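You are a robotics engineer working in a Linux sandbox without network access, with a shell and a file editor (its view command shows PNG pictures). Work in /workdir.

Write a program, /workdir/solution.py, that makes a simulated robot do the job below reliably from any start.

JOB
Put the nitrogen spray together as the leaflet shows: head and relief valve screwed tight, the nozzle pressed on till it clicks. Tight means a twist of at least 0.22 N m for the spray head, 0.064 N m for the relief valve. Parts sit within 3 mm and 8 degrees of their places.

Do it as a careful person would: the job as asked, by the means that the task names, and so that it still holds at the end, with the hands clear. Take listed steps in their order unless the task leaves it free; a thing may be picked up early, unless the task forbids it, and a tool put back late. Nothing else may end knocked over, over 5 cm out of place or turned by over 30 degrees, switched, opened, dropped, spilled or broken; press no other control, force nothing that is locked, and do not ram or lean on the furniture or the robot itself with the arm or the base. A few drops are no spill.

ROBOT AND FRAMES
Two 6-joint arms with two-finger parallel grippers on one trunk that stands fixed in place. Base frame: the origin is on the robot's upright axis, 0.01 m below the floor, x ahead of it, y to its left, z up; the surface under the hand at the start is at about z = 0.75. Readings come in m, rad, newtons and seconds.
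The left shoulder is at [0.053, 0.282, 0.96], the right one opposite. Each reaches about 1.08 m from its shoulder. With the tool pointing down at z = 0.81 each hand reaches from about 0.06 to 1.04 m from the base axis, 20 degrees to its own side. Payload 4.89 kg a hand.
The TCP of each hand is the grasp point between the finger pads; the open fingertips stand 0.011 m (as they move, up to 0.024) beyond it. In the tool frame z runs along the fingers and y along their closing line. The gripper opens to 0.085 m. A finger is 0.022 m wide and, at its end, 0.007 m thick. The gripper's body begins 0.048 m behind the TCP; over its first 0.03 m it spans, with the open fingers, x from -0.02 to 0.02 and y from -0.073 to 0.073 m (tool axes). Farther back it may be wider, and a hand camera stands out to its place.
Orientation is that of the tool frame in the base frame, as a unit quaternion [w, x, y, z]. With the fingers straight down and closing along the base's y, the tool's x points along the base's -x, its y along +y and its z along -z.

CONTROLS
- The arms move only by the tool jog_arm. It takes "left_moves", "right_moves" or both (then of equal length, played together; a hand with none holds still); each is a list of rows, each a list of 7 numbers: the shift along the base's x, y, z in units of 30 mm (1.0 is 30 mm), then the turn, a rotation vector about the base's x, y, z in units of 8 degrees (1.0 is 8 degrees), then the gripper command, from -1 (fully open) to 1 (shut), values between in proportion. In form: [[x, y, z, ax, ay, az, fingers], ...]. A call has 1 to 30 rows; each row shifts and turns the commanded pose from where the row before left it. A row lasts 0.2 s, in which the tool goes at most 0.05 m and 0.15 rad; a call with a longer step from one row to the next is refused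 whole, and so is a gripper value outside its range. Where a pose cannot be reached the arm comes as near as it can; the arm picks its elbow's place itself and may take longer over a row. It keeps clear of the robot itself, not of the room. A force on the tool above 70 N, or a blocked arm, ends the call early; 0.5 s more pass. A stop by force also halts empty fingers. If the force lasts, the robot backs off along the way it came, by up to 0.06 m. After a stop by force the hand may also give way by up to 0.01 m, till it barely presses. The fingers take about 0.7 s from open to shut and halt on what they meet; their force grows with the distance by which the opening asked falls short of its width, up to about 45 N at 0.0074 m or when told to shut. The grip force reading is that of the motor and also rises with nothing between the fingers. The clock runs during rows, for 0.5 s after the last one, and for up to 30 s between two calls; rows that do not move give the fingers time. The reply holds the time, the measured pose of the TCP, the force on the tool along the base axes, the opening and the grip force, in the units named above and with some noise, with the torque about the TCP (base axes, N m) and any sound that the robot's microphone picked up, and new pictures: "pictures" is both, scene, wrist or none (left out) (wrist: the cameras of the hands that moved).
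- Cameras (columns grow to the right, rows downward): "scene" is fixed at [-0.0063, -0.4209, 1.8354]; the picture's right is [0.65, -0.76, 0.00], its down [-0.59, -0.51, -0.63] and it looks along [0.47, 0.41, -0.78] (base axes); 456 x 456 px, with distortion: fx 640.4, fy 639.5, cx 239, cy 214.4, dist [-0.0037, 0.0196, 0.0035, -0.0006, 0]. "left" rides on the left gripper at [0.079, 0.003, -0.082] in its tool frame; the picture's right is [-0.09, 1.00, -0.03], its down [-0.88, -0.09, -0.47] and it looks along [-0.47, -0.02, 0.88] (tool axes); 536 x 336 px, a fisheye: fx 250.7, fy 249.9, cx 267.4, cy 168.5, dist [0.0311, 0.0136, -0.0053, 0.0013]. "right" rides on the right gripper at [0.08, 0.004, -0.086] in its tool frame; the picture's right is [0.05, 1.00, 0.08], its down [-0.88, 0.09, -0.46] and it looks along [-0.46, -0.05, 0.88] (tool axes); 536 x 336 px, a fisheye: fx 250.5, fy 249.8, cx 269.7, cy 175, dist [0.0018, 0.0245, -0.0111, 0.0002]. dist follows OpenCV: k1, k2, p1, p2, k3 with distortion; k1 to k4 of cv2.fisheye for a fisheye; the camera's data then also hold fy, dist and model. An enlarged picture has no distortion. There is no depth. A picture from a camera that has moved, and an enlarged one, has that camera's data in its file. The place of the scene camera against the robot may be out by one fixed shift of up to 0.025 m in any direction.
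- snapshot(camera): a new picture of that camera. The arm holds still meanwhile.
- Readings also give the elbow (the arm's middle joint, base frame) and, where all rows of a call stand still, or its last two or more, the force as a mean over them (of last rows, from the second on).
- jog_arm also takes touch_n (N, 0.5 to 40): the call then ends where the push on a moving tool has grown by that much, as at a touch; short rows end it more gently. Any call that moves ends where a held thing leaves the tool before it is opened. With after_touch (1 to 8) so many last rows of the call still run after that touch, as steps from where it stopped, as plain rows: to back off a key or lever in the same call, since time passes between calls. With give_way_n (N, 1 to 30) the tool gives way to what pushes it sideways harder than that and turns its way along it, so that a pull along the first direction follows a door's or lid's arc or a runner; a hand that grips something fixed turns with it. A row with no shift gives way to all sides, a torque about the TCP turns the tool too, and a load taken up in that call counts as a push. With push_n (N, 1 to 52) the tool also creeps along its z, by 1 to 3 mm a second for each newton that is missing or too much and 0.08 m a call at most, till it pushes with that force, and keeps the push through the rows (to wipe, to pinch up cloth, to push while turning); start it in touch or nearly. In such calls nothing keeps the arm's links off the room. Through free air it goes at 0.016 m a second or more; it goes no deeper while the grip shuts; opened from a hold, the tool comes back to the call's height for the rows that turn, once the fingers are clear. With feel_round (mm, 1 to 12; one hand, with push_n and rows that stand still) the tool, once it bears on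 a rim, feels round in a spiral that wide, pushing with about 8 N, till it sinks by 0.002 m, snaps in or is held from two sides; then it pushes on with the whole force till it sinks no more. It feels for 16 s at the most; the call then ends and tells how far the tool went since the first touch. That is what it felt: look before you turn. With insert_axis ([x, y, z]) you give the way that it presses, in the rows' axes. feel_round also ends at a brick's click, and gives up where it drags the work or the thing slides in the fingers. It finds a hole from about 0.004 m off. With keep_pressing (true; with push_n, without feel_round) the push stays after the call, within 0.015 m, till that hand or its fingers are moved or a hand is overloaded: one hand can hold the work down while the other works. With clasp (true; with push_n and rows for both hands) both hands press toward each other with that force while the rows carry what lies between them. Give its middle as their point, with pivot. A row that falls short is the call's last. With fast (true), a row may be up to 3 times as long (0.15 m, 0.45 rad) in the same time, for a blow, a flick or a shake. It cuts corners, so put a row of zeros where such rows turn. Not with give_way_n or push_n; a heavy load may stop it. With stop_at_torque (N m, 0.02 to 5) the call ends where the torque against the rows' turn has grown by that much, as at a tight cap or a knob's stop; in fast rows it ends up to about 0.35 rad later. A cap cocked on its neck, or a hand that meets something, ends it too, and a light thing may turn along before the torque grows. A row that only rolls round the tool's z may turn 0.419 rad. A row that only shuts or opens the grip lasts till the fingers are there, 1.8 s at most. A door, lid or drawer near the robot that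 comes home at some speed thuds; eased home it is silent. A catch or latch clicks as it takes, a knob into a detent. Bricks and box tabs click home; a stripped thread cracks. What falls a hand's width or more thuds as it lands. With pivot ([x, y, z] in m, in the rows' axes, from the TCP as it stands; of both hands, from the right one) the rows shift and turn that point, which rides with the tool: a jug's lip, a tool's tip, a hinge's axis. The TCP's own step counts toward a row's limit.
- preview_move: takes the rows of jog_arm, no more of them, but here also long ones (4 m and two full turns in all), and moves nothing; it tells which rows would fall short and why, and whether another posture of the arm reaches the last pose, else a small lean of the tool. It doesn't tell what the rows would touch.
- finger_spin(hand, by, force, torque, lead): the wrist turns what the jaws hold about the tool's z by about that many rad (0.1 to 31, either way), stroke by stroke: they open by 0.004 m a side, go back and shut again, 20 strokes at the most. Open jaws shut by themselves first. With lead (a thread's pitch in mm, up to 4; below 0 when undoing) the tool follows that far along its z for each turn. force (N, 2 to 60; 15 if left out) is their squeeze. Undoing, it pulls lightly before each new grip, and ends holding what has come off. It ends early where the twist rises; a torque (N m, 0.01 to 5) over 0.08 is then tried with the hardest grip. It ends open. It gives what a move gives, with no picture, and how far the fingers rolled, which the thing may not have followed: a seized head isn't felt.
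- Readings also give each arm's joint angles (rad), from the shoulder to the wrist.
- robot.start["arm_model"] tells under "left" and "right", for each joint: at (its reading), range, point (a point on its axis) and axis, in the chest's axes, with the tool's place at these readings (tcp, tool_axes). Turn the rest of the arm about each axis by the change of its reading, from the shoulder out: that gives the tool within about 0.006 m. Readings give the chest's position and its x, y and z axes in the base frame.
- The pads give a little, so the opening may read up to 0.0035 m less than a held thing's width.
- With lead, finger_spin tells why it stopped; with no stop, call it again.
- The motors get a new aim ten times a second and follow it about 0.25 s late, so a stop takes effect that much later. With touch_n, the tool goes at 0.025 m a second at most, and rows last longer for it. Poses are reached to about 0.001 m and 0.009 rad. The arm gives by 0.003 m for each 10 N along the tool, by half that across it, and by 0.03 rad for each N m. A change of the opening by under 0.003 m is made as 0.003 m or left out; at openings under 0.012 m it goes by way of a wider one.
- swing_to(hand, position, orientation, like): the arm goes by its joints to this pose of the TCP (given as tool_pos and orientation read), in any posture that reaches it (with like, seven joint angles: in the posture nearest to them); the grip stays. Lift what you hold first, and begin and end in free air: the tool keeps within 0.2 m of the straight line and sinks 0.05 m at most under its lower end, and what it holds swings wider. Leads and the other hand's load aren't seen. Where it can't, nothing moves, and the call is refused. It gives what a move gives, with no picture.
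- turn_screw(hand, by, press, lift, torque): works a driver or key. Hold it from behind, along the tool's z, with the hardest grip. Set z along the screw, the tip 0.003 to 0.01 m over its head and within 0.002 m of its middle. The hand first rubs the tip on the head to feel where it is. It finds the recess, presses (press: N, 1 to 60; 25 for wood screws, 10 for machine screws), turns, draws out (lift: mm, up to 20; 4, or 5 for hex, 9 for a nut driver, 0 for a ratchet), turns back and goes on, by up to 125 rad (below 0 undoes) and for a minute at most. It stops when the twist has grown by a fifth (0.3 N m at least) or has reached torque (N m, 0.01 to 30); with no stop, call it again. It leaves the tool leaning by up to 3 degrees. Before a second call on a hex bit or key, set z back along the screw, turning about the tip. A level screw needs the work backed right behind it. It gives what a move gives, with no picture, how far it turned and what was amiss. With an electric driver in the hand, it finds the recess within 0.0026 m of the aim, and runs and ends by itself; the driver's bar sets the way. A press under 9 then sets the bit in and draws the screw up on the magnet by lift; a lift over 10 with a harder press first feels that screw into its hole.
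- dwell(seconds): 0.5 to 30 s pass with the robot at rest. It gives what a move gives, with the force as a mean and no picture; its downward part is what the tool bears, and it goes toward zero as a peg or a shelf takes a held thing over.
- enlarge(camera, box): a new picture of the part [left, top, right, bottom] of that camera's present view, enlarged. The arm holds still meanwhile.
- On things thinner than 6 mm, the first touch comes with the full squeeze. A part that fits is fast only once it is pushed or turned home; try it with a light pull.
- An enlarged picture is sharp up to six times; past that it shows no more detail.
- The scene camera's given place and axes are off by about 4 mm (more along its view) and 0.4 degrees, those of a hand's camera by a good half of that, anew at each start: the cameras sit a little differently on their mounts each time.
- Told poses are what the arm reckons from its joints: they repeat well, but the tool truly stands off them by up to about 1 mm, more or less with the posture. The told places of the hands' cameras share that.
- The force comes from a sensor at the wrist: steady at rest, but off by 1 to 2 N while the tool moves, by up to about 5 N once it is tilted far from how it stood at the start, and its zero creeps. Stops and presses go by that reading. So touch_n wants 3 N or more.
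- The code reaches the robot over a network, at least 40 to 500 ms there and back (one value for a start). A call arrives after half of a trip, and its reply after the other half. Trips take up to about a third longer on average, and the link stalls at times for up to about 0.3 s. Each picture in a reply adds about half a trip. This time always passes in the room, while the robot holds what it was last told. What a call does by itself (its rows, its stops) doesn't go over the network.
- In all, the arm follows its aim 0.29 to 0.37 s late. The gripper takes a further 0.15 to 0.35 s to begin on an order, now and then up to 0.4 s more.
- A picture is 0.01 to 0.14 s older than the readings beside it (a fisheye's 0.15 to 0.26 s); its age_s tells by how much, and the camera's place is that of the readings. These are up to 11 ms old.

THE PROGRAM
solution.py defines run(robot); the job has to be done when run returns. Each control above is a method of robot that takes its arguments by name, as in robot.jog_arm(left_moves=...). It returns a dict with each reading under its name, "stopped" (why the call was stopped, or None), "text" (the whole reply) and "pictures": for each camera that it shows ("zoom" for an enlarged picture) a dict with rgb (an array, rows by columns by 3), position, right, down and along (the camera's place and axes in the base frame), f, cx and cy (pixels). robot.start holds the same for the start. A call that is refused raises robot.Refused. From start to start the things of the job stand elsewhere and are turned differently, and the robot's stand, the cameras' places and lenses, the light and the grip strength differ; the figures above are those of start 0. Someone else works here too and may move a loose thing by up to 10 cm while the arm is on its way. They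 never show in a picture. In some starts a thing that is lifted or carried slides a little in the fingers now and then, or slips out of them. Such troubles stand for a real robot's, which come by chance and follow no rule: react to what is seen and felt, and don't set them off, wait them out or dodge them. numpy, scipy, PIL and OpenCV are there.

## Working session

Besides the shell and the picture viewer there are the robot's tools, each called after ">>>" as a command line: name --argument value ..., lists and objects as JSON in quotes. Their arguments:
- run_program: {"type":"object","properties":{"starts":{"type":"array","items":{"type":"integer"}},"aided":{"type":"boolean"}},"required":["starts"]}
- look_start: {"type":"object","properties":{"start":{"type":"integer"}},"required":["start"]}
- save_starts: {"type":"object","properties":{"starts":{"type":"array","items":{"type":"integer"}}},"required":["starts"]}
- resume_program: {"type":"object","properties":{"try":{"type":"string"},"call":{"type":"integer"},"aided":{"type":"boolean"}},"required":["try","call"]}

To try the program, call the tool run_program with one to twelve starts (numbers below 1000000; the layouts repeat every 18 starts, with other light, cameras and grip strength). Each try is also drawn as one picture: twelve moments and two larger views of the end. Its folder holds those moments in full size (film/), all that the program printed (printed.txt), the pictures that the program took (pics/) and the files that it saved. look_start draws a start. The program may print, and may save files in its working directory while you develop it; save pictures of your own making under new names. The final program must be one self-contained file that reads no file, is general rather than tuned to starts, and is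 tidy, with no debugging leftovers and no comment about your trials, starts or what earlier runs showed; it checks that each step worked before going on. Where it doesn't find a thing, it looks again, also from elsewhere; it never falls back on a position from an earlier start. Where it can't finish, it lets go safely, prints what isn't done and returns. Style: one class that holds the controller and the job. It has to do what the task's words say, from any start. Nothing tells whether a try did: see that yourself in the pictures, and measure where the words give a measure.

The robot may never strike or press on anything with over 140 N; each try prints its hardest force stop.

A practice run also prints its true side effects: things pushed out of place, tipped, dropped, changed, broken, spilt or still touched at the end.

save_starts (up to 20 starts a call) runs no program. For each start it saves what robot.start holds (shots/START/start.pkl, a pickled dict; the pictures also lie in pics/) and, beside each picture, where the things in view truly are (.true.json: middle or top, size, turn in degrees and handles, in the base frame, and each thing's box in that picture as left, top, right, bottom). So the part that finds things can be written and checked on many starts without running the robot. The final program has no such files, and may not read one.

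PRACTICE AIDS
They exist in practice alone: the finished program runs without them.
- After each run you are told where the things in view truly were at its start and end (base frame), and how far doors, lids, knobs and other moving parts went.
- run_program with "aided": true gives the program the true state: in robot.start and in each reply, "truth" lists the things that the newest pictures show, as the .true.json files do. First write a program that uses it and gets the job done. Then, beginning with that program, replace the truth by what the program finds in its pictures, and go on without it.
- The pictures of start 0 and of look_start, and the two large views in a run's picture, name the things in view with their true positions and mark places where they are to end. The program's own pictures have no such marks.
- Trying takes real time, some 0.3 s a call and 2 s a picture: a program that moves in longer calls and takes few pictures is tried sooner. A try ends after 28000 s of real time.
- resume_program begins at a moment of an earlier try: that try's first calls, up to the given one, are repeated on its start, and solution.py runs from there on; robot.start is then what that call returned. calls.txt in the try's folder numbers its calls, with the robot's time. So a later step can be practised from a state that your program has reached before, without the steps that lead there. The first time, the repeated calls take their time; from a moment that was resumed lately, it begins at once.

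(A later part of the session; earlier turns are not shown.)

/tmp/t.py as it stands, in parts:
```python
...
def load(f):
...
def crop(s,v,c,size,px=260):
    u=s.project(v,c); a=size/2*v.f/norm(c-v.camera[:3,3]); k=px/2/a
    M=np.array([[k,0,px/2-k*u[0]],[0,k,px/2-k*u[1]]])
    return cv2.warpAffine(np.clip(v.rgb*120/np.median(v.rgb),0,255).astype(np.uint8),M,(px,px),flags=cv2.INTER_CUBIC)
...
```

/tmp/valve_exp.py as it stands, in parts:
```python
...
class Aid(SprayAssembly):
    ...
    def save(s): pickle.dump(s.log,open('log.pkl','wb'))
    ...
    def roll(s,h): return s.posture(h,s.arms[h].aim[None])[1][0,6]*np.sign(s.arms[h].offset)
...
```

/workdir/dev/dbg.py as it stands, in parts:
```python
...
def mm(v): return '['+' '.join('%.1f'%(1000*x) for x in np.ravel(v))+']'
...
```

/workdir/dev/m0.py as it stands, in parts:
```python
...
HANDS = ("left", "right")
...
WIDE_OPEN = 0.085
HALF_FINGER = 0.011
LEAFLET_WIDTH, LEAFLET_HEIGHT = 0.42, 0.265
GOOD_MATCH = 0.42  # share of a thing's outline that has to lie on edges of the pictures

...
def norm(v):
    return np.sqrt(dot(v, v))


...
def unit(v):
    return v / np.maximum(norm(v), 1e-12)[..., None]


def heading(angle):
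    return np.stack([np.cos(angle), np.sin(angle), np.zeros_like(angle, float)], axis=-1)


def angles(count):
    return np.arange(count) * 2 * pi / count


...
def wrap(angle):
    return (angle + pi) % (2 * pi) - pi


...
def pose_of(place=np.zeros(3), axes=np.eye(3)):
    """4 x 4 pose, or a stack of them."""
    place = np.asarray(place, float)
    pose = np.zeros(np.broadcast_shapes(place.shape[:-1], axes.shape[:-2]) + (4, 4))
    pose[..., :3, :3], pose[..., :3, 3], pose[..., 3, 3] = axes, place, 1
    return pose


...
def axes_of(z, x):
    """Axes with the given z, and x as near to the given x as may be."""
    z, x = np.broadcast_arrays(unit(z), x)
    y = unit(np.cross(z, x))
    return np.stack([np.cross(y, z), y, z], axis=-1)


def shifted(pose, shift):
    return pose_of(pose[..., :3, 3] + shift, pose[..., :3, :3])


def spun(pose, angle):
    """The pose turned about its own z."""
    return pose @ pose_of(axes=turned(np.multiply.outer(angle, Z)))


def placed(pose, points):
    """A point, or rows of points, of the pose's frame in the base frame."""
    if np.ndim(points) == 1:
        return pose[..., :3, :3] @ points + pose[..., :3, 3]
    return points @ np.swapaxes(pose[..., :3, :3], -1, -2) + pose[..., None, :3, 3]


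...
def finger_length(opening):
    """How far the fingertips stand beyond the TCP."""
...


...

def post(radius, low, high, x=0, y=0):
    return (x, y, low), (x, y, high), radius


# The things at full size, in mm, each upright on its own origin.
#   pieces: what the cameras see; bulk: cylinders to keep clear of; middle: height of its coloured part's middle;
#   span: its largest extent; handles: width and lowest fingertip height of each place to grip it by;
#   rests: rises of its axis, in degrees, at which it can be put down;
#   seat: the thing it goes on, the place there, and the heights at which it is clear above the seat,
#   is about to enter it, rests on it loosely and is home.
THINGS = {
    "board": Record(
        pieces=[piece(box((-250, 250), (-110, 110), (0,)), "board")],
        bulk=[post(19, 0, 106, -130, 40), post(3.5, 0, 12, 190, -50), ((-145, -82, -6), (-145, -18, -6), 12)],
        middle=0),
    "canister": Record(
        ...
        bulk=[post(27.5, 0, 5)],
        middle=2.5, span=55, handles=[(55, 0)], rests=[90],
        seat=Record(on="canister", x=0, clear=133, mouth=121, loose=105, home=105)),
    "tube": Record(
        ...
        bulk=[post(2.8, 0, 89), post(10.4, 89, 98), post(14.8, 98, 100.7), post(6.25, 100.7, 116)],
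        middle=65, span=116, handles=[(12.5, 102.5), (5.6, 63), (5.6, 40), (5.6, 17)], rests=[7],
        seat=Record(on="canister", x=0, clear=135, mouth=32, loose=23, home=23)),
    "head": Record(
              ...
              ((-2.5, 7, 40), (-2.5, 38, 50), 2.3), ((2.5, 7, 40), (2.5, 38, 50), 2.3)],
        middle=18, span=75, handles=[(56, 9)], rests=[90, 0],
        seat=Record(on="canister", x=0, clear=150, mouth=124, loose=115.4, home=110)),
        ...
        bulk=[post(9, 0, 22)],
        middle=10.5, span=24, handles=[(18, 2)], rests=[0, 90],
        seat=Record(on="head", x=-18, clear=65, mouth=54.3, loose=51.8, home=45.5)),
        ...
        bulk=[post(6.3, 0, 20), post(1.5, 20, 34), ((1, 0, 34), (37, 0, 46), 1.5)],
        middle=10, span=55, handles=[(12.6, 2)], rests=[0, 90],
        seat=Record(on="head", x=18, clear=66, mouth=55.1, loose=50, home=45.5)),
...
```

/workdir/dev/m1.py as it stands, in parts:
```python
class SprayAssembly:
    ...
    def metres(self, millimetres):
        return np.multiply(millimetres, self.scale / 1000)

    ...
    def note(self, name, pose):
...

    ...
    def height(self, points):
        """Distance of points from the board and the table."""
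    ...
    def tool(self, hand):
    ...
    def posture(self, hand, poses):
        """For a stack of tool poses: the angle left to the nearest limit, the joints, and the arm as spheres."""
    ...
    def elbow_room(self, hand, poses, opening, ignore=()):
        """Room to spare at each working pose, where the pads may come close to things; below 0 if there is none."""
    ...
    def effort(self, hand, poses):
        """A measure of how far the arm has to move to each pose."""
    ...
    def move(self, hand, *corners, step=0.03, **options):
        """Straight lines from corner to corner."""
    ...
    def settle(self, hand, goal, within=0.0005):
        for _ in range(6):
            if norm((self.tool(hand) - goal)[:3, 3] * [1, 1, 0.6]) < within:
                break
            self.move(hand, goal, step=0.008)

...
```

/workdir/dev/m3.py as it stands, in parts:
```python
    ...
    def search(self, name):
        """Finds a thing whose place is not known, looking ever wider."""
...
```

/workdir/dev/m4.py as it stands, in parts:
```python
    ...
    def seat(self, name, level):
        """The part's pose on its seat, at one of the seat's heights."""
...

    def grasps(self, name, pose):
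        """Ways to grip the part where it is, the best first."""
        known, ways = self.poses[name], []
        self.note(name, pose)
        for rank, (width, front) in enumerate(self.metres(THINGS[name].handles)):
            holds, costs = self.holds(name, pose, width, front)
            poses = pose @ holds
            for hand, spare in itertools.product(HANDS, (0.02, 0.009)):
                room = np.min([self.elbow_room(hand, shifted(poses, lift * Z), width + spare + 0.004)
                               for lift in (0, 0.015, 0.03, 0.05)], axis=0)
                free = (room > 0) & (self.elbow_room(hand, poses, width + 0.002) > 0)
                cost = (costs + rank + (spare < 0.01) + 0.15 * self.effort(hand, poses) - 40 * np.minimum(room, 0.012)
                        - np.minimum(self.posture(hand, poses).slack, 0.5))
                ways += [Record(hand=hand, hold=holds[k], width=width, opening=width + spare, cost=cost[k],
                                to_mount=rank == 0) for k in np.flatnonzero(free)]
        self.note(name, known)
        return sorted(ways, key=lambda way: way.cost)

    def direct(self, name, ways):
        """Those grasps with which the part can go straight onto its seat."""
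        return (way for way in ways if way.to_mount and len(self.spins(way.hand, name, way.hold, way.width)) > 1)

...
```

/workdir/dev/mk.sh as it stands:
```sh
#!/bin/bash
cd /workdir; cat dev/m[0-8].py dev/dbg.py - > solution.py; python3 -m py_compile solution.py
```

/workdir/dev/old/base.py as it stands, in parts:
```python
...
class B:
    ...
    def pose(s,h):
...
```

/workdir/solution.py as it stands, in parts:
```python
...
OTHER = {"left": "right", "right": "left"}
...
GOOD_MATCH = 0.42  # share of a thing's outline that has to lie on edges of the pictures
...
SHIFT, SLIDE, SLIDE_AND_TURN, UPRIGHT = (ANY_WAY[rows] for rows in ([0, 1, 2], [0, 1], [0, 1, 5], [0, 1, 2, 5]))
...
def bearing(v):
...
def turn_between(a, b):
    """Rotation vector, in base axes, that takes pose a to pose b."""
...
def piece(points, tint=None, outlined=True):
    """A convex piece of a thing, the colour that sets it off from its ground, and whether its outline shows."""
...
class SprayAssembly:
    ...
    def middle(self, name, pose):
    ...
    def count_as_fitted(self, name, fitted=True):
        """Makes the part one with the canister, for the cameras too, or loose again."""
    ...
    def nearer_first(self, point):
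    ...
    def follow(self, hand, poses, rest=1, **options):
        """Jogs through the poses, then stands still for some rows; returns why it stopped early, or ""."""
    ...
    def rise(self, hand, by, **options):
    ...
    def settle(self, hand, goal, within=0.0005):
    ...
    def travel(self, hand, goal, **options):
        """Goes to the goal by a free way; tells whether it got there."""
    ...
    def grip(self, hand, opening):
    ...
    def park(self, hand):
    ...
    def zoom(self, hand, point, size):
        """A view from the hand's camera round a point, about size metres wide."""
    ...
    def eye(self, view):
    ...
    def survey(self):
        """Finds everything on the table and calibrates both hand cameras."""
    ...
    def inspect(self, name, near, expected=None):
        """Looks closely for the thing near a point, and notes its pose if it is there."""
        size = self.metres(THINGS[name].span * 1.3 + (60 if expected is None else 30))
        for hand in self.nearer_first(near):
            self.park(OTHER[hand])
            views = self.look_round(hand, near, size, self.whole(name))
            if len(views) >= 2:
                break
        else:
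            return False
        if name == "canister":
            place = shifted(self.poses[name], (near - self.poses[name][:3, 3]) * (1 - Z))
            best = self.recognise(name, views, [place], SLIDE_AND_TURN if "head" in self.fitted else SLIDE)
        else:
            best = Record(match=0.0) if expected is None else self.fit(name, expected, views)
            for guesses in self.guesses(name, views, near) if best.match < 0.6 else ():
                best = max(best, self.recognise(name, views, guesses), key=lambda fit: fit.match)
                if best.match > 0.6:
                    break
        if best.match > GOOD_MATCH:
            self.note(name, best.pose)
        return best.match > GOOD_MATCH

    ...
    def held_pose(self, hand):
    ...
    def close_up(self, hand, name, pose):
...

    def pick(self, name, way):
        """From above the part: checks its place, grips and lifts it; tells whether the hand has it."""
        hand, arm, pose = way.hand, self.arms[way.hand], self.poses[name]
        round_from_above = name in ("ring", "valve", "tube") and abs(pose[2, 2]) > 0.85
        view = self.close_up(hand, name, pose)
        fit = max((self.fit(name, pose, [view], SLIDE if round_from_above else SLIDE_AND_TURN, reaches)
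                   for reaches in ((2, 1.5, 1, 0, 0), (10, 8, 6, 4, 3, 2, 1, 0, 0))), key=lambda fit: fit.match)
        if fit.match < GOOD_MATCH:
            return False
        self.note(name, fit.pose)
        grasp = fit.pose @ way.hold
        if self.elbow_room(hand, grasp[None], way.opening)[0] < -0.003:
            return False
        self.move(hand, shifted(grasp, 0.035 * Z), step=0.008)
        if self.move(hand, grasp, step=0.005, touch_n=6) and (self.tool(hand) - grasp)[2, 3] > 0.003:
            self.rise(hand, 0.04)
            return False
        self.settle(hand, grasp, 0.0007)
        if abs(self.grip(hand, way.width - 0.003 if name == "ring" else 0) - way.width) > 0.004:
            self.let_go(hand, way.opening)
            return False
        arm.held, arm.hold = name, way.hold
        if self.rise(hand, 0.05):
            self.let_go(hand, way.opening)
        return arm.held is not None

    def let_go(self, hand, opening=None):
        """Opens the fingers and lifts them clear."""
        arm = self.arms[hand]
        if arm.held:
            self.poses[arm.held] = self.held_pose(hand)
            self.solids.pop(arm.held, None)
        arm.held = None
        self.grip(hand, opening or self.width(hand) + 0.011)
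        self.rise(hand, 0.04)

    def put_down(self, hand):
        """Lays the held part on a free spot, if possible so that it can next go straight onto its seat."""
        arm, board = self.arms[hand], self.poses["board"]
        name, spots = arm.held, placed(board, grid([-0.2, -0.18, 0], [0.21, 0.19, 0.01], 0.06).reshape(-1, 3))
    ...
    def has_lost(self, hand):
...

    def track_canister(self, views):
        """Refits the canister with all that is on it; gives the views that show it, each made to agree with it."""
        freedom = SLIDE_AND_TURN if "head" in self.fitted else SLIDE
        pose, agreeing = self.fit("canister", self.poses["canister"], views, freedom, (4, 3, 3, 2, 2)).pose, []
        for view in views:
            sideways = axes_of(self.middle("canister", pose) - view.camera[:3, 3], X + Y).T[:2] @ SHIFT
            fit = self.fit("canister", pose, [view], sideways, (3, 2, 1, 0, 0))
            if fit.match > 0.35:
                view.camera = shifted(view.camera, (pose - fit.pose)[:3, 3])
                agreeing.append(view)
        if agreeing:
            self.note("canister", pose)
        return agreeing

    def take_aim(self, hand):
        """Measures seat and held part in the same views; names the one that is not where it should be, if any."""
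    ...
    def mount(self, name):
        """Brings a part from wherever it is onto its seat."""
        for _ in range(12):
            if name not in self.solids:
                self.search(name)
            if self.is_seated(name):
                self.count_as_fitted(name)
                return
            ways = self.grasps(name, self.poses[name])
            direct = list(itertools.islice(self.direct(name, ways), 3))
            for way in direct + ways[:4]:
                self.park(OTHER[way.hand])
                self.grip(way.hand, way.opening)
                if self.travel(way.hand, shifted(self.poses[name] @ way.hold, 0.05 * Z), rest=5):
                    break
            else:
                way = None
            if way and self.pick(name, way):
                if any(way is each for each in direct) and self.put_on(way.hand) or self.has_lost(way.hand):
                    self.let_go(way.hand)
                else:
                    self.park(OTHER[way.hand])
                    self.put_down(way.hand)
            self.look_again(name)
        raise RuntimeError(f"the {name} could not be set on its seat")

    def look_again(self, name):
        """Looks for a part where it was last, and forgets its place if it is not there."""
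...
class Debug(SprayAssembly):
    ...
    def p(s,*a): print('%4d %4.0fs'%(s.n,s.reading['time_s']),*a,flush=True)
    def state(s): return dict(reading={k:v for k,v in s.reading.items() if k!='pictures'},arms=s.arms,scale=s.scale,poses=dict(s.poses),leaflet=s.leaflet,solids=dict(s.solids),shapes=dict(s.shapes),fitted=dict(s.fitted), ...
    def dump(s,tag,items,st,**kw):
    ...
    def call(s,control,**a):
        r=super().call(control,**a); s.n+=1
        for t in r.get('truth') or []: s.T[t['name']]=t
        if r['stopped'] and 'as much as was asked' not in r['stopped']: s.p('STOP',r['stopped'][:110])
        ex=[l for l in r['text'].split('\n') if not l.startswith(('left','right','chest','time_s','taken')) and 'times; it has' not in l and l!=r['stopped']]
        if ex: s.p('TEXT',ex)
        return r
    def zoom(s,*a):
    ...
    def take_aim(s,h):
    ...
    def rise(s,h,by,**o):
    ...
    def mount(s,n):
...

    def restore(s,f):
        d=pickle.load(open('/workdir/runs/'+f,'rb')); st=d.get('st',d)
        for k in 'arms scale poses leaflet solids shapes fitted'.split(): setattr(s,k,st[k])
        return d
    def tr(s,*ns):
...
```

View /workdir/view/a.png

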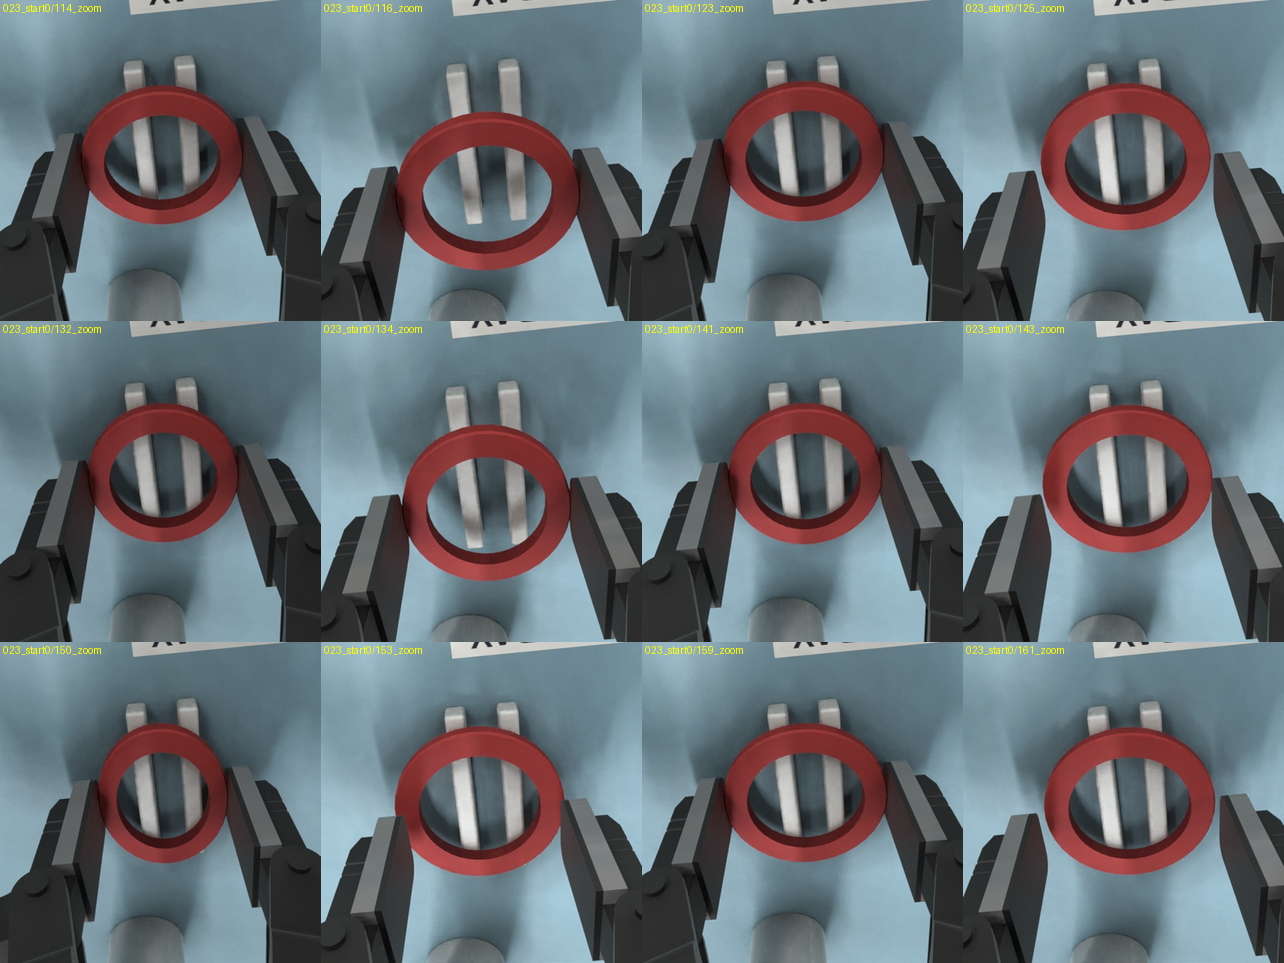

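```bash
cd /workdir && sed -n 76,90p runs/023_start0/calls.txt; ls runs/023_start0/film; ls runs/023_start0/pics | tail -32 | head -10
```

```text
76 180.4 s jog_arm
77 180.6 s enlarge
78 185.5 s jog_arm
79 187.7 s jog_arm
80 188.8 s jog_arm
81 190.6 s jog_arm
82 191.8 s jog_arm
83 192.8 s jog_arm
84 194.8 s jog_arm
85 196.0 s jog_arm
86 197.0 s jog_arm
87 197.1 s enlarge
88 198.6 s jog_arm
89 198.7 s enlarge
90 200.5 s jog_arm
00_0s.png
01_21s.png
02_45s.png
03_63s.png
04_81s.png
05_99s.png
06_110s.png
07_134s.png
08_159s.png
09_191s.png
10_226s.png
11_253s.png
103_zoom.json
103_zoom.png
114_zoom.json
114_zoom.png
116_zoom.json
116_zoom.png
123_zoom.json
123_zoom.png
125_zoom.json
125_zoom.png
```

View /workdir/runs/023_start0/film.png

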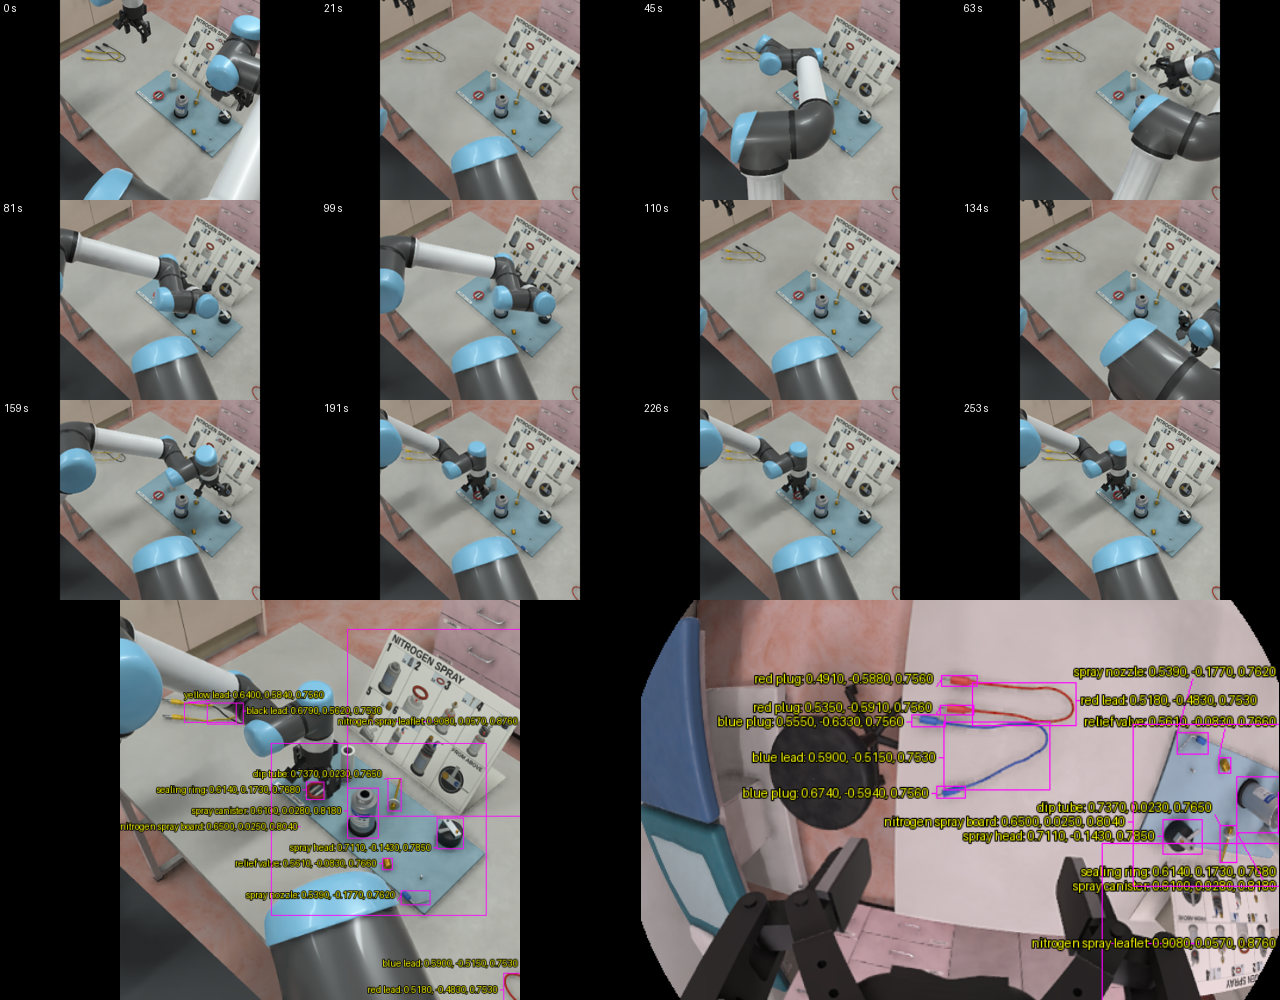

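```bash
cd /workdir && python3 -c "
import pickle
d=pickle.load(open('runs/022_start0/07_pick_ring.pkl','rb')); a=d['st']['arms']['left']; print(a.opening,a.held)"
python3 - <<'E'
from PIL import Image
import json,glob
ims=[]
for k in range(18):
    t=json.load(open(f'/workdir/shots/{k}/pics/000_scene.true.json'))
    t=t if isinstance(t,list) else t.get('things',t)
    L=[x for x in t if 'leaflet' in x['name']]
    print(k,[(x.get('box'),x.get('centre')) for x in L])
E
```

```text
0.05145931005218231 ring
0 []
1 []
2 [([236, 100, 418, 284], [0.448, 0.04, 0.87])]
3 [([-9, 143, 148, 379], [0.477, -0.071, 0.874])]
4 [([0, 140, 178, 358], [0.461, -0.088, 0.87])]
5 [([241, 153, 433, 346], [0.453, 0.094, 0.872])]
6 []
7 [([13, 74, 197, 315], [0.475, 0.025, 0.866])]
8 [([-17, 98, 218, 327], [0.473, 0.092, 0.874])]
9 []
10 [([5, 137, 194, 355], [0.485, -0.063, 0.874])]
11 [([215, 94, 400, 270], [0.429, -0.069, 0.864])]
12 []
13 [([13, 141, 215, 349], [0.487, -0.098, 0.881])]
14 []
15 [([233, 67, 430, 287], [0.498, -0.065, 0.871])]
16 []
17 [([201, 49, 399, 251], [0.506, -0.07, 0.869])]
```

```bash
cd /workdir && python3 - <<'E'
from PIL import Image
import json,glob
M=Image.new('RGB',(1800,1200))
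for k in range(18):
    im=Image.open(f'/workdir/shots/{k}/pics/000_scene.png').convert('RGB')
    M.paste(im.resize((300,300)),(k%6*300,k//6*300))
M.crop((0,0,1800,900)).save('view/a.png')
E
ls view; for k in 1 2 3 6 8 9 10 11 12 14 15 17; do ls runs/007_start$k/pics/*.png | wc -l; done
```

```text
a.png
b.png
c.png
head.png
m_left0.png
m_left1.png
m_right0.png
m_right1.png
m_scene0.png
m_scene1.png
nozzle.png
ring.png
tube.png
valve.png
40
40
40
40
40
40
40
40
40
40
40
40
```

View /workdir/view/a.png

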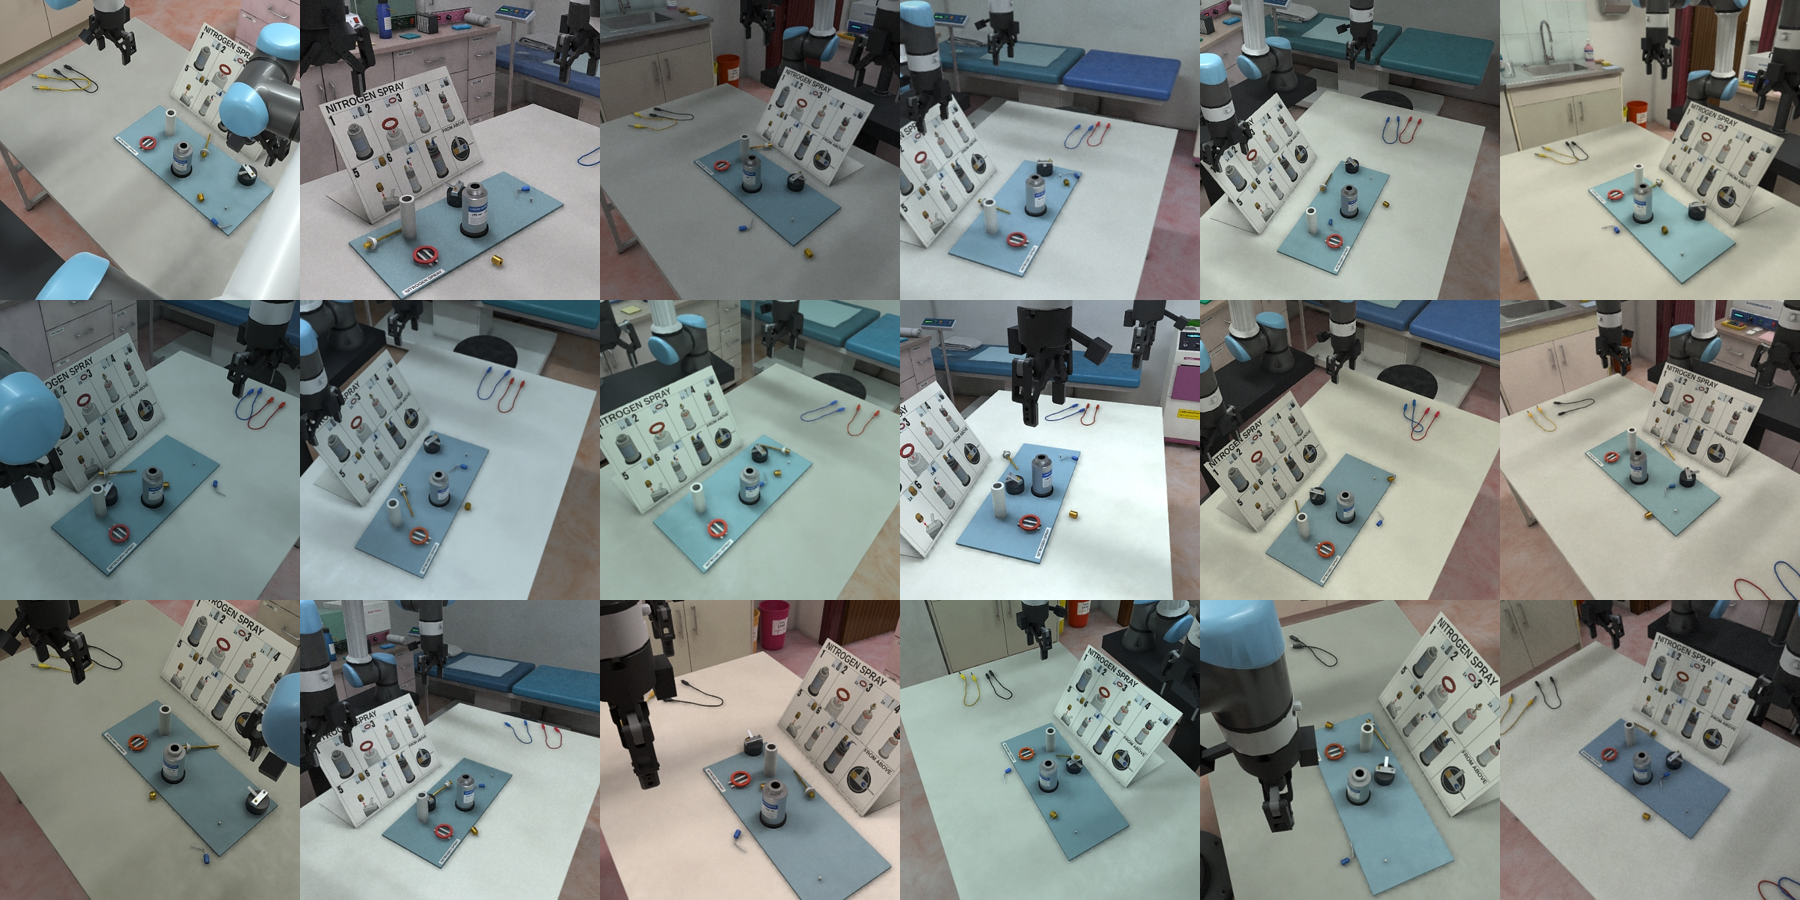

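```bash
cd /workdir && python3 - <<'E'
import re
def sub(f,a,b,n=1):
    s=open(f).read(); assert s.count(a)>=1,(f,a); 
    if n==1: assert s.count(a)==1,(f,a,s.count(a))
    open(f,'w').write(s.replace(a,b))
open('dev/ed.py','w').write('''def sub(f,a,b,n=1):
    f='/workdir/dev/'+f+'.py'; s=open(f).read(); assert s.count(a)==n,(f,a,s.count(a)); open(f,'w').write(s.replace(a,b))
def redef(f,name,new):
    import re
    f='/workdir/dev/'+f+'.py'; s=open(f).read()
    m=re.search(r'^( *)def '+name+r'\\(.*?(?=^\\1(def |# -|@|[A-Z#])|\\Z)',s,re.S|re.M); assert m,name
    tail=m.group(0)[len(m.group(0).rstrip('\\n')):]
    open(f,'w').write(s[:m.start()]+(new.strip('\\n')+tail if new else '')+s[m.end():])
''')
E
cd dev && python3 - <<'E'
from ed import *
sub('m0','''def post(radius, low, high, x=0, y=0):
    return (x, y, low), (x, y, high), radius
''','''def post(radius, low, high, x=0, y=0):
    return (x, y, low), (x, y, high), radius


def handle(width, front, aside=0, squeeze=None, early=0, to_mount=True):
    """A place to grip a part by, in mm.

    Its width, the height of the fingertips, its distance from the axis, how far the fingers may press it in,
    how far over its seat the part has to be let go, and whether it can be mounted in this grip at all.
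    """
    return Record(width=width, front=front, aside=aside, squeeze=squeeze or width, early=early, to_mount=to_mount)
''')
sub('m0','handles: width and lowest fingertip height of each place to grip it by;','handles: places to grip it by, the best first;')
sub('m0','post(3.5, 0, 12, 190, -50), ((-145, -82, -6), (-145, -18, -6), 12)]','post(3.5, 0, 12, 190, -50),\n              ((-154, -85, 3), (-154, -16, 3), 4), ((-136, -85, 3), (-136, -16, 3), 4)]')
sub('m0','handles=[(55, 0)], rests=[90],','rests=[90],\n        handles=[handle(55, -3.5, squeeze=3.5, early=3.5), handle(8, 0, aside=23.5, squeeze=4, early=16)],')
sub('m0','handles=[(12.5, 102.5), (5.6, 63), (5.6, 40), (5.6, 17)], rests=[7],','rests=[7],\n        handles=[handle(12.5, 102.5), *[handle(5.6, front, to_mount=False) for front in (63, 40, 17)]],')
sub('m0','handles=[(56, 9)], rests=[90, 0],','rests=[90, 0], handles=[handle(56, 9)],\n        thread=Record(width=54, front=34, opening=90, push=15, drag=0.1, final_push=38, final_torque=0.31),')
sub('m0','handles=[(18, 2)], rests=[0, 90],','rests=[0, 90], handles=[handle(18, 2)],\n        thread=Record(width=18, front=6, opening=27, push=8, drag=0.06, final_push=16, final_torque=0.1),')
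sub('m0','handles=[(12.6, 2)], rests=[0, 90],','rests=[0, 90], handles=[handle(12.6, 2)],')
sub('m0','HALF_FINGER = 0.011\n','HALF_FINGER = 0.011\nARM_GIVE = 0.0003  # m per N along the tool\n')
sub('m1','''            if norm((self.tool(hand) - goal)[:3, 3] * [1, 1, 0.6]) < within:
                break
            self.move(hand, goal, step=0.008)''','''            if norm((self.tool(hand) - goal)[:3, 3] * [1, 1, 0.6]) < within or self.move(hand, goal, touch_n=6):
                break''')
redef('m4','holds','''
    def holds(self, name, pose, place):
        """Tool poses in the part's frame that grip it by a handle, and what speaks against each."""
        axis, (width, front, aside) = pose[:3, 2], self.metres([place.width, place.front, place.aside])
        if name == "ring":
            sides, tilts = heading(angles(24)), [90]
        elif abs(axis[2]) > 0.85:
            sides, tilts = heading(angles(24)), [90, 70] if axis[2] > 0 else [-45]
        else:
            sides, tilts = [unit(pose[2, :3] * (1 - Z))], [-40, -20, 0, 20, 35, 48, 58, 75, 90]
        holds, costs = [], []
        for side, tilt, flip in itertools.product(sides, radians(tilts), (1, -1)):
            cos, sin = np.cos(tilt), np.sin(tilt)
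            along = -sin * Z - cos * side
            corner = placed(pose, (front + HALF_FINGER * cos * (1 + np.sign(tilt))) * Z)
            depth = HALF_FINGER if len(sides) > 1 else np.clip(self.height(corner) - 0.0012, 0.002, HALF_FINGER)
            tip = (front + HALF_FINGER * cos) * Z + (HALF_FINGER * abs(sin) - depth) * side + aside * np.cross(Z, side)
            holds.append(pose_of(tip - finger_length(width) * along, axes_of(along, flip * (sin * side - cos * Z))))
            costs.append(0.5 * abs(tilt - radians(90 if len(sides) > 1 else 45)) + 0.5 * (flip < 0))
        return np.array(holds), np.array(costs)
''')
redef('m4','spins','''
    def spins(self, name, way):
        """Turns about the seat's axis with which the part can be put on in this grip, the best first."""
        hand, spins = way.hand, angles(36)
        clear, loose = (spun(self.seat(name, level), spins) @ way.hold for level in ("clear", "loose"))
        high, low = shifted(clear, 0.025 * Z), shifted(loose, way.early * Z)
        room = np.min([self.elbow_room(hand, poses, way.width + spare, [name])
                       for poses, spare in ((high, 0), (low, 0), (low, 0.011))], axis=0)
        cost = (0.3 * self.effort(hand, clear) - 60 * np.minimum(room, 0.02)
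                - 2 * np.minimum(self.posture(hand, clear).slack, 0.5))
        order = np.argsort(cost + (name == "nozzle") * abs(wrap(spins)))
        return spins[order][room[order] > 0]
''')
redef('m4','grasps','''
    def grasps(self, name, pose):
        """Ways to grip the part where it is, the best first."""
        known, ways = self.poses[name], []
        self.note(name, pose)
        for rank, place in enumerate(THINGS[name].handles):
            holds, costs = self.holds(name, pose, place)
            width, squeeze, early = self.metres([place.width, place.squeeze, place.early])
            poses, ignore = pose @ holds, [name] if place.aside else []
            for hand, spare in itertools.product(HANDS, (0.02, 0.009)):
                room = np.min([self.elbow_room(hand, shifted(poses, lift * Z), width + spare + 0.004, ignore)
                               for lift in (0, 0.015, 0.03, 0.05)], axis=0)
                free = (room > 0) & (self.elbow_room(hand, poses, width + 0.002, ignore) > 0)
                cost = (costs + rank + (spare < 0.01) + 0.15 * self.effort(hand, poses) - 40 * np.minimum(room, 0.012)
                        - np.minimum(self.posture(hand, poses).slack, 0.5))
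                ways += [Record(hand=hand, hold=holds[k], width=width, opening=width + spare, shut=width - squeeze,
                                early=early, to_mount=place.to_mount, cost=cost[k]) for k in np.flatnonzero(free)]
        self.note(name, known)
        return sorted(ways, key=lambda way: way.cost)
''')
sub('m4','len(self.spins(way.hand, name, way.hold, way.width)) > 1','len(self.spins(name, way)) > 1')
E
grep -n "arm.hold\|\.hold\b" m*.py | cut -c1-170
```

```text
m1.py:137:            spheres = np.vstack([spheres, self.spheres(arm.held, inv(arm.hold))])
m4.py:38:        clear, loose = (spun(self.seat(name, level), spins) @ way.hold for level in ("clear", "loose"))
m4.py:71:        return self.tool(hand) @ inv(self.arms[hand].hold)
m4.py:86:        grasp = fit.pose @ way.hold
m4.py:97:        arm.held, arm.hold = name, way.hold
m4.py:120:            poses = spun(pose_of(spots[:, None, None], axes).reshape(-1, 4, 4), -bearing(arm.hold[:3, 1]))
m4.py:127:            free = np.min([self.elbow_room(hand, shifted(poses @ arm.hold, lift * Z), self.width(hand) + 0.012, [name])
m4.py:135:            if self.travel(hand, shifted(pose @ arm.hold, 0.03 * Z)):
m4.py:186:            fits = [self.fit(name, self.tool(hand) @ pose_of([a, 0, b], turned(turn * Y)) @ inv(arm.hold), views,
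m4.py:192:        arm.hold = inv(fit.pose) @ self.tool(hand)
m4.py:200:            spins = self.spins(hand, name, arm.hold, self.width(hand))
m4.py:204:                    hand, shifted(spun(self.seat(name, "clear"), spin) @ arm.hold, 0.02 * Z))), None)
m4.py:205:            if spin is None or self.move(hand, spun(self.seat(name, "clear"), spin) @ arm.hold, step=0.008, rest=3):
m4.py:214:            if spin not in self.spins(hand, name, arm.hold, self.width(hand)):
m4.py:216:            clear, mouth, loose = (spun(self.seat(name, level), spin) @ arm.hold for level in ("clear", "mouth", "loose"))
m4.py:241:                if self.travel(way.hand, shifted(self.poses[name] @ way.hold, 0.05 * Z), rest=5):
```

```bash
cd /workdir/dev && python3 - <<'E'
from ed import *
redef('m4','pick','''
    def pick(self, name, way):
        """From above the part: checks its place, grips and lifts it; tells whether the hand has it."""
        hand, arm, pose = way.hand, self.arms[way.hand], self.poses[name]
        round_from_above = name in ("ring", "valve", "tube") and abs(pose[2, 2]) > 0.85
        view = self.close_up(hand, name, pose)
        fit = max((self.fit(name, pose, [view], SLIDE if round_from_above else SLIDE_AND_TURN, reaches)
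                   for reaches in ((2, 1.5, 1, 0, 0), (10, 8, 6, 4, 3, 2, 1, 0, 0))), key=lambda fit: fit.match)
        if fit.match < GOOD_MATCH:
            return False
        self.note(name, fit.pose)
        grasp = fit.pose @ way.hold
        if self.elbow_room(hand, grasp[None], way.opening, [name])[0] < -0.003:
            return False
        if not self.lower_to(hand, grasp) or abs(self.grip(hand, way.shut) - (way.shut or way.width)) > 0.004:
            self.let_go(hand, way.opening)
            return False
        arm.held, arm.hold = name, way.hold
        if way.shut > 0.5 * self.metres(THINGS[name].span):
            squash = np.eye(3) - (1 - self.width(hand) / way.width) * np.outer(way.hold[:3, 1], way.hold[:3, 1])
            self.shapes[name] = [piece(each.points @ squash, each.tint) for each in THINGS[name].pieces]
        if self.rise(hand, 0.05, rest=4) or way.shut and not self.shows_held(hand):
            self.let_go(hand, way.opening)
            self.poses[name] = fit.pose
        return arm.held is not None

    def lower_to(self, hand, goal):
        """Takes the open fingers straight down to a grasp; tells whether nothing was in their way."""
        self.move(hand, shifted(goal, min((self.tool(hand) - goal)[2, 3], 0.035) * Z), step=0.008)
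        if self.move(hand, goal, step=0.005, touch_n=5) and (self.tool(hand) - goal)[2, 3] > 0.003:
            return False
        self.settle(hand, goal, 0.0006)
        return True

    def shows_held(self, hand):
        """Whether the hand's camera sees the held part between the fingers, which do not feel a soft one."""
        name, pose = self.arms[hand].held, self.held_pose(hand)
        return self.fit(name, pose, [self.close_up(hand, name, pose)]).match > 0.35
''')
sub('m4','''            self.poses[arm.held] = self.held_pose(hand)
''','''            self.poses[arm.held], self.shapes[arm.held] = self.held_pose(hand), THINGS[arm.held].pieces
''')
redef('m4','put_on','''
    def put_on(self, name, way):
        """Carries the held part to its seat and sets it on; tells whether it went in."""
        hand, spin = way.hand, None
        for attempt in range(6):
            spins = self.spins(name, way)
            if spin not in spins:
                self.park(OTHER[hand])
                spin = next((spin for spin in spins[:9:3] if not self.has_lost(hand) and self.travel(
                    hand, shifted(spun(self.seat(name, "clear"), spin) @ way.hold, 0.02 * Z))), None)
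            if spin is None or self.move(hand, spun(self.seat(name, "clear"), spin) @ way.hold, step=0.008, rest=3):
                return False
            missing, way.hold = self.take_aim(hand), self.arms[hand].hold
            if missing == name or self.has_lost(hand):
                return False
            if missing:
                self.rise(hand, 0.04)
                self.search(missing)
                spin = None
            if spin not in self.spins(name, way):
                continue
            clear, mouth, loose = (spun(self.seat(name, level), spin) @ way.hold for level in ("clear", "mouth", "loose"))
            end = shifted(loose, way.early * Z)
            self.move(hand, clear, step=0.006)
            if not self.move(hand, shifted(mouth, 0.003 * Z), step=0.005, touch_n=5):
                for off in [0 * Z, *0.001 * heading(angles(4) + attempt)][:5 if attempt else 1]:
                    self.settle(hand, shifted(mouth, 0.0025 * Z + off), 0.0004)
                    self.rise(hand, (end - self.tool(hand))[2, 3] - 0.004, step=0.0012, touch_n=3.5)
                    if (self.tool(hand) - end)[2, 3] < min(0.5 * (mouth - loose)[2, 3], 0.003):
                        return True
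                    self.rise(hand, (mouth - self.tool(hand))[2, 3] + 0.0025)
        self.rise(hand, (self.seat(name, "clear") - self.held_pose(hand))[2, 3] + 0.02)
        return False
''')
sub('m4','self.put_on(way.hand)','self.put_on(name, way)')
sub('m3','''        else:
            best = Record(match=0.0) if expected is None else self.fit(name, expected, views)
''','''        else:
            if expected is not None and norm((expected - self.seat(name, "loose"))[:3, 3]) < 0.02:
                self.note(name, expected)
                views = self.track_canister(views, 2) or views
            best = Record(match=0.0) if expected is None else self.fit(name, expected, views)
''')
redef('m4','track_canister','''
    def track_canister(self, views, needed=1):
        """Refits the canister with all that is on it; gives the views that show it, each made to agree with it."""
        freedom = SLIDE_AND_TURN if "head" in self.fitted else SLIDE
        pose, agreeing = self.fit("canister", self.poses["canister"], views, freedom, (4, 3, 3, 2, 2)).pose, []
        for view in views:
            sideways = axes_of(self.middle("canister", pose) - view.camera[:3, 3], X + Y).T[:2] @ SHIFT
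            fit = self.fit("canister", pose, [view], sideways, (3, 2, 1, 0, 0))
            if fit.match > 0.35:
                agreeing.append(Record(**{**vars(view), "camera": shifted(view.camera, (pose - fit.pose)[:3, 3])}))
        if len(agreeing) < needed:
            return []
        self.note("canister", pose)
        return agreeing
''')
E
cat > m5.py <<'E'

    # ---------------------------------------------------------------- screwing and pressing

    def sweep(self, name, hand, front, opening):
        """The longest free run of tool poses round a seated part, from above, in the order of screwing it on."""
        pose = self.poses[name]
        poses = spun(pose_of(pose[:3, 3] + front * Z, axes_of(-Z, pose[:3, 0])), angles(72))
        poses = poses[np.argsort(self.posture(hand, poses).roll)]
        room = np.min([self.elbow_room(hand, shifted(poses, lift * Z), opening, [name]) for lift in (0, 0.045)], axis=0)
        runs, count = ndimage.label(room > 0)
        return poses[runs == 1 + np.bincount(runs, minlength=2)[1:].argmax()]

    def twist(self, hand, angle, pace, push, torque):
        """Turns the gripped part, by pace degrees a row, while bearing down; tells whether the torque was met."""
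        zero, rows = self.reading[f"{hand}_wrist_torque"][2], int(abs(angle) / radians(pace)) + 1
        for steps in np.array_split(np.full(rows, angle / rows), rows // 24 + 1):
            stopped = self.follow(hand, spun(self.tool(hand), np.cumsum([0, 0, 0, *steps])), rest=3,
                                  push_n=push, stop_at_torque=torque)
            if stopped or abs(self.reading[f"{hand}_wrist_torque"][2] - zero) > torque + 0.03:
                return "torque" in stopped or not stopped
        return False

    def ease(self, hand):
        """Takes the push off the tool."""
        self.rise(hand, ARM_GIVE * max(self.reading[f"{hand}_contact_force"][2], 0))

    def screw(self, name):
        """Turns a seated part down, stroke by stroke, till it is tight; tells whether it got tight.

        The hand bears down all the while, so that the canister's foot does not turn on the board.
        """
        thread = THINGS[name].thread
        width, front, opening = self.metres([thread.width, thread.front, thread.opening])
        front += finger_length(width)
        hand = max(self.nearer_first(self.poses[name][:3, 3]),
                   key=lambda hand: min(len(self.sweep(name, hand, front, opening)), 60))
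        self.park(OTHER[hand])
        self.grip(hand, opening)
        tight = False
        for stroke in range(16):
            poses = self.sweep(name, hand, front, opening)
            square = abs(poses[:-6, :3, 1] @ self.poses[name][:3, 0]) > (0.998 if name == "head" else -1)
            if not square.any():
                raise RuntimeError(f"there is no room to turn the {name}")
            start, angle = poses[square.argmax()], radians(5) * (len(poses) - 1 - square.argmax())
            if self.move(hand, start, rest=4) if stroke else not self.travel(hand, shifted(start, 0.04 * Z), rest=5):
                break
            hold = inv(self.poses[name]) @ start
            if not self.track_canister([self.zoom(hand, self.poses[name][:3, 3], 0.1)]):
                break
            if not self.lower_to(hand, self.poses[name] @ hold) or abs(self.grip(hand, 0) - width) > 0.004:
                break
            if tight:
                tight = self.twist(hand, radians(12), 0.5, thread.final_push, thread.final_torque) and "done"
            else:
                hold = inv(self.tool(hand)) @ self.poses[name]
                tight = self.twist(hand, angle, 5, thread.push, thread.drag)
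                turn = bearing((self.tool(hand) @ hold)[:3, 0]) - bearing(self.poses[name][:3, 0])
                sunk = min(self.metres(thread.pitch) * (-turn / (2 * pi) % 1),
                           (self.poses[name] - self.seat(name, "home"))[2, 3])
                self.note(name, shifted(spun(self.poses[name], turn), -sunk * Z))
                self.count_as_fitted(name)
            self.ease(hand)
            self.grip(hand, opening)
            if tight == "done":
                break
        self.let_go(hand, opening)
        return tight == "done"
E
python3 - <<'E'
from ed import *
sub('m0','thread=Record(width=54,','thread=Record(pitch=2.5, width=54,')
sub('m0','thread=Record(width=18,','thread=Record(pitch=1, width=18,')
sub('dbg',"and 'times; it has' not in l","and 'times; it has' not in l and 'stops so far' not in l")
sub('dbg',"def state(s): return dict(","def state(s): return pickle.loads(pickle.dumps(s.state0()))\n    def state0(s): return dict(")
sub('dbg',"arms=s.arms,","arms={h:Record(**{**vars(a),'lens':{**a.lens,'rgb':np.zeros(a.lens['rgb'].shape[:2]+(0,))}}) for h,a in s.arms.items()},")
sub('dbg',"    def restore(s,f):","""    def twist(s,h,angle,pace,push,torque):
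        a=s.tool(h); r0=s.posture(h,a[None]).roll[0]; r=super().twist(h,angle,pace,push,torque); b=s.tool(h)
        s.p('  twist',r,'%.0f of %.0f'%(np.degrees(s.posture(h,b[None]).roll[0]-r0),np.degrees(angle)),'z %.1f'%((a[2,3]-s.floor)/s.scale*1000),mm((b-a)[:3,3]),'F',s.reading[h+'_contact_force'],'T',s.reading[h+'_wrist_torque'],'w',s.width(h)); return r
    def track_canister(s,views,needed=1):
        c0=s.poses['canister']; k=len(s.fits); r=super().track_canister(views,needed); c=s.poses['canister']
        if len(views)==1 and not s.arms[views[0].hand].held:
            s.V=views; t=s.T.get('spray canister')
            s.p('  ',s.dump('track',[('canister',c)],s.state()),[round(float(f.match),2) for _,f,_ in s.fits[k:]],mm((c-c0)[:2,3]),'%.1fdeg'%np.degrees(turn_between(c0,c)[2]),t and (t['yaw'],t['tilt']))
        return r
    def restore(s,f):""")
E
cd /workdir; dev/mk.sh <<'E'

def run(robot):
    s=Debug(robot)
    try:
        s.survey()
        for n in ('ring','tube','head','valve','nozzle'):
            s.mount(n)
            if n in ('head','valve'):
                s.p('SCREWED',s.screw(n)); s.count_as_fitted(n,False); s.look_again(n); s.count_as_fitted(n); s.p('home?',mm((s.poses[n]-s.seat(n,'home'))[:3,3])); s.tr('canister','head',n); pickle.dump(s.state(),open('state_%d.pkl'%s.n,'wb'))
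    except Exception: traceback.print_exc(limit=-3,file=__import__('sys').stdout)
    for h in HANDS: s.park(h)
E
sed -i 's/for _ in range(12):/for _ in range(4):/' solution.py; grep -n "range(4):" solution.py
```

```text
718:            for _ in range(4):
1214:        for _ in range(4):
```

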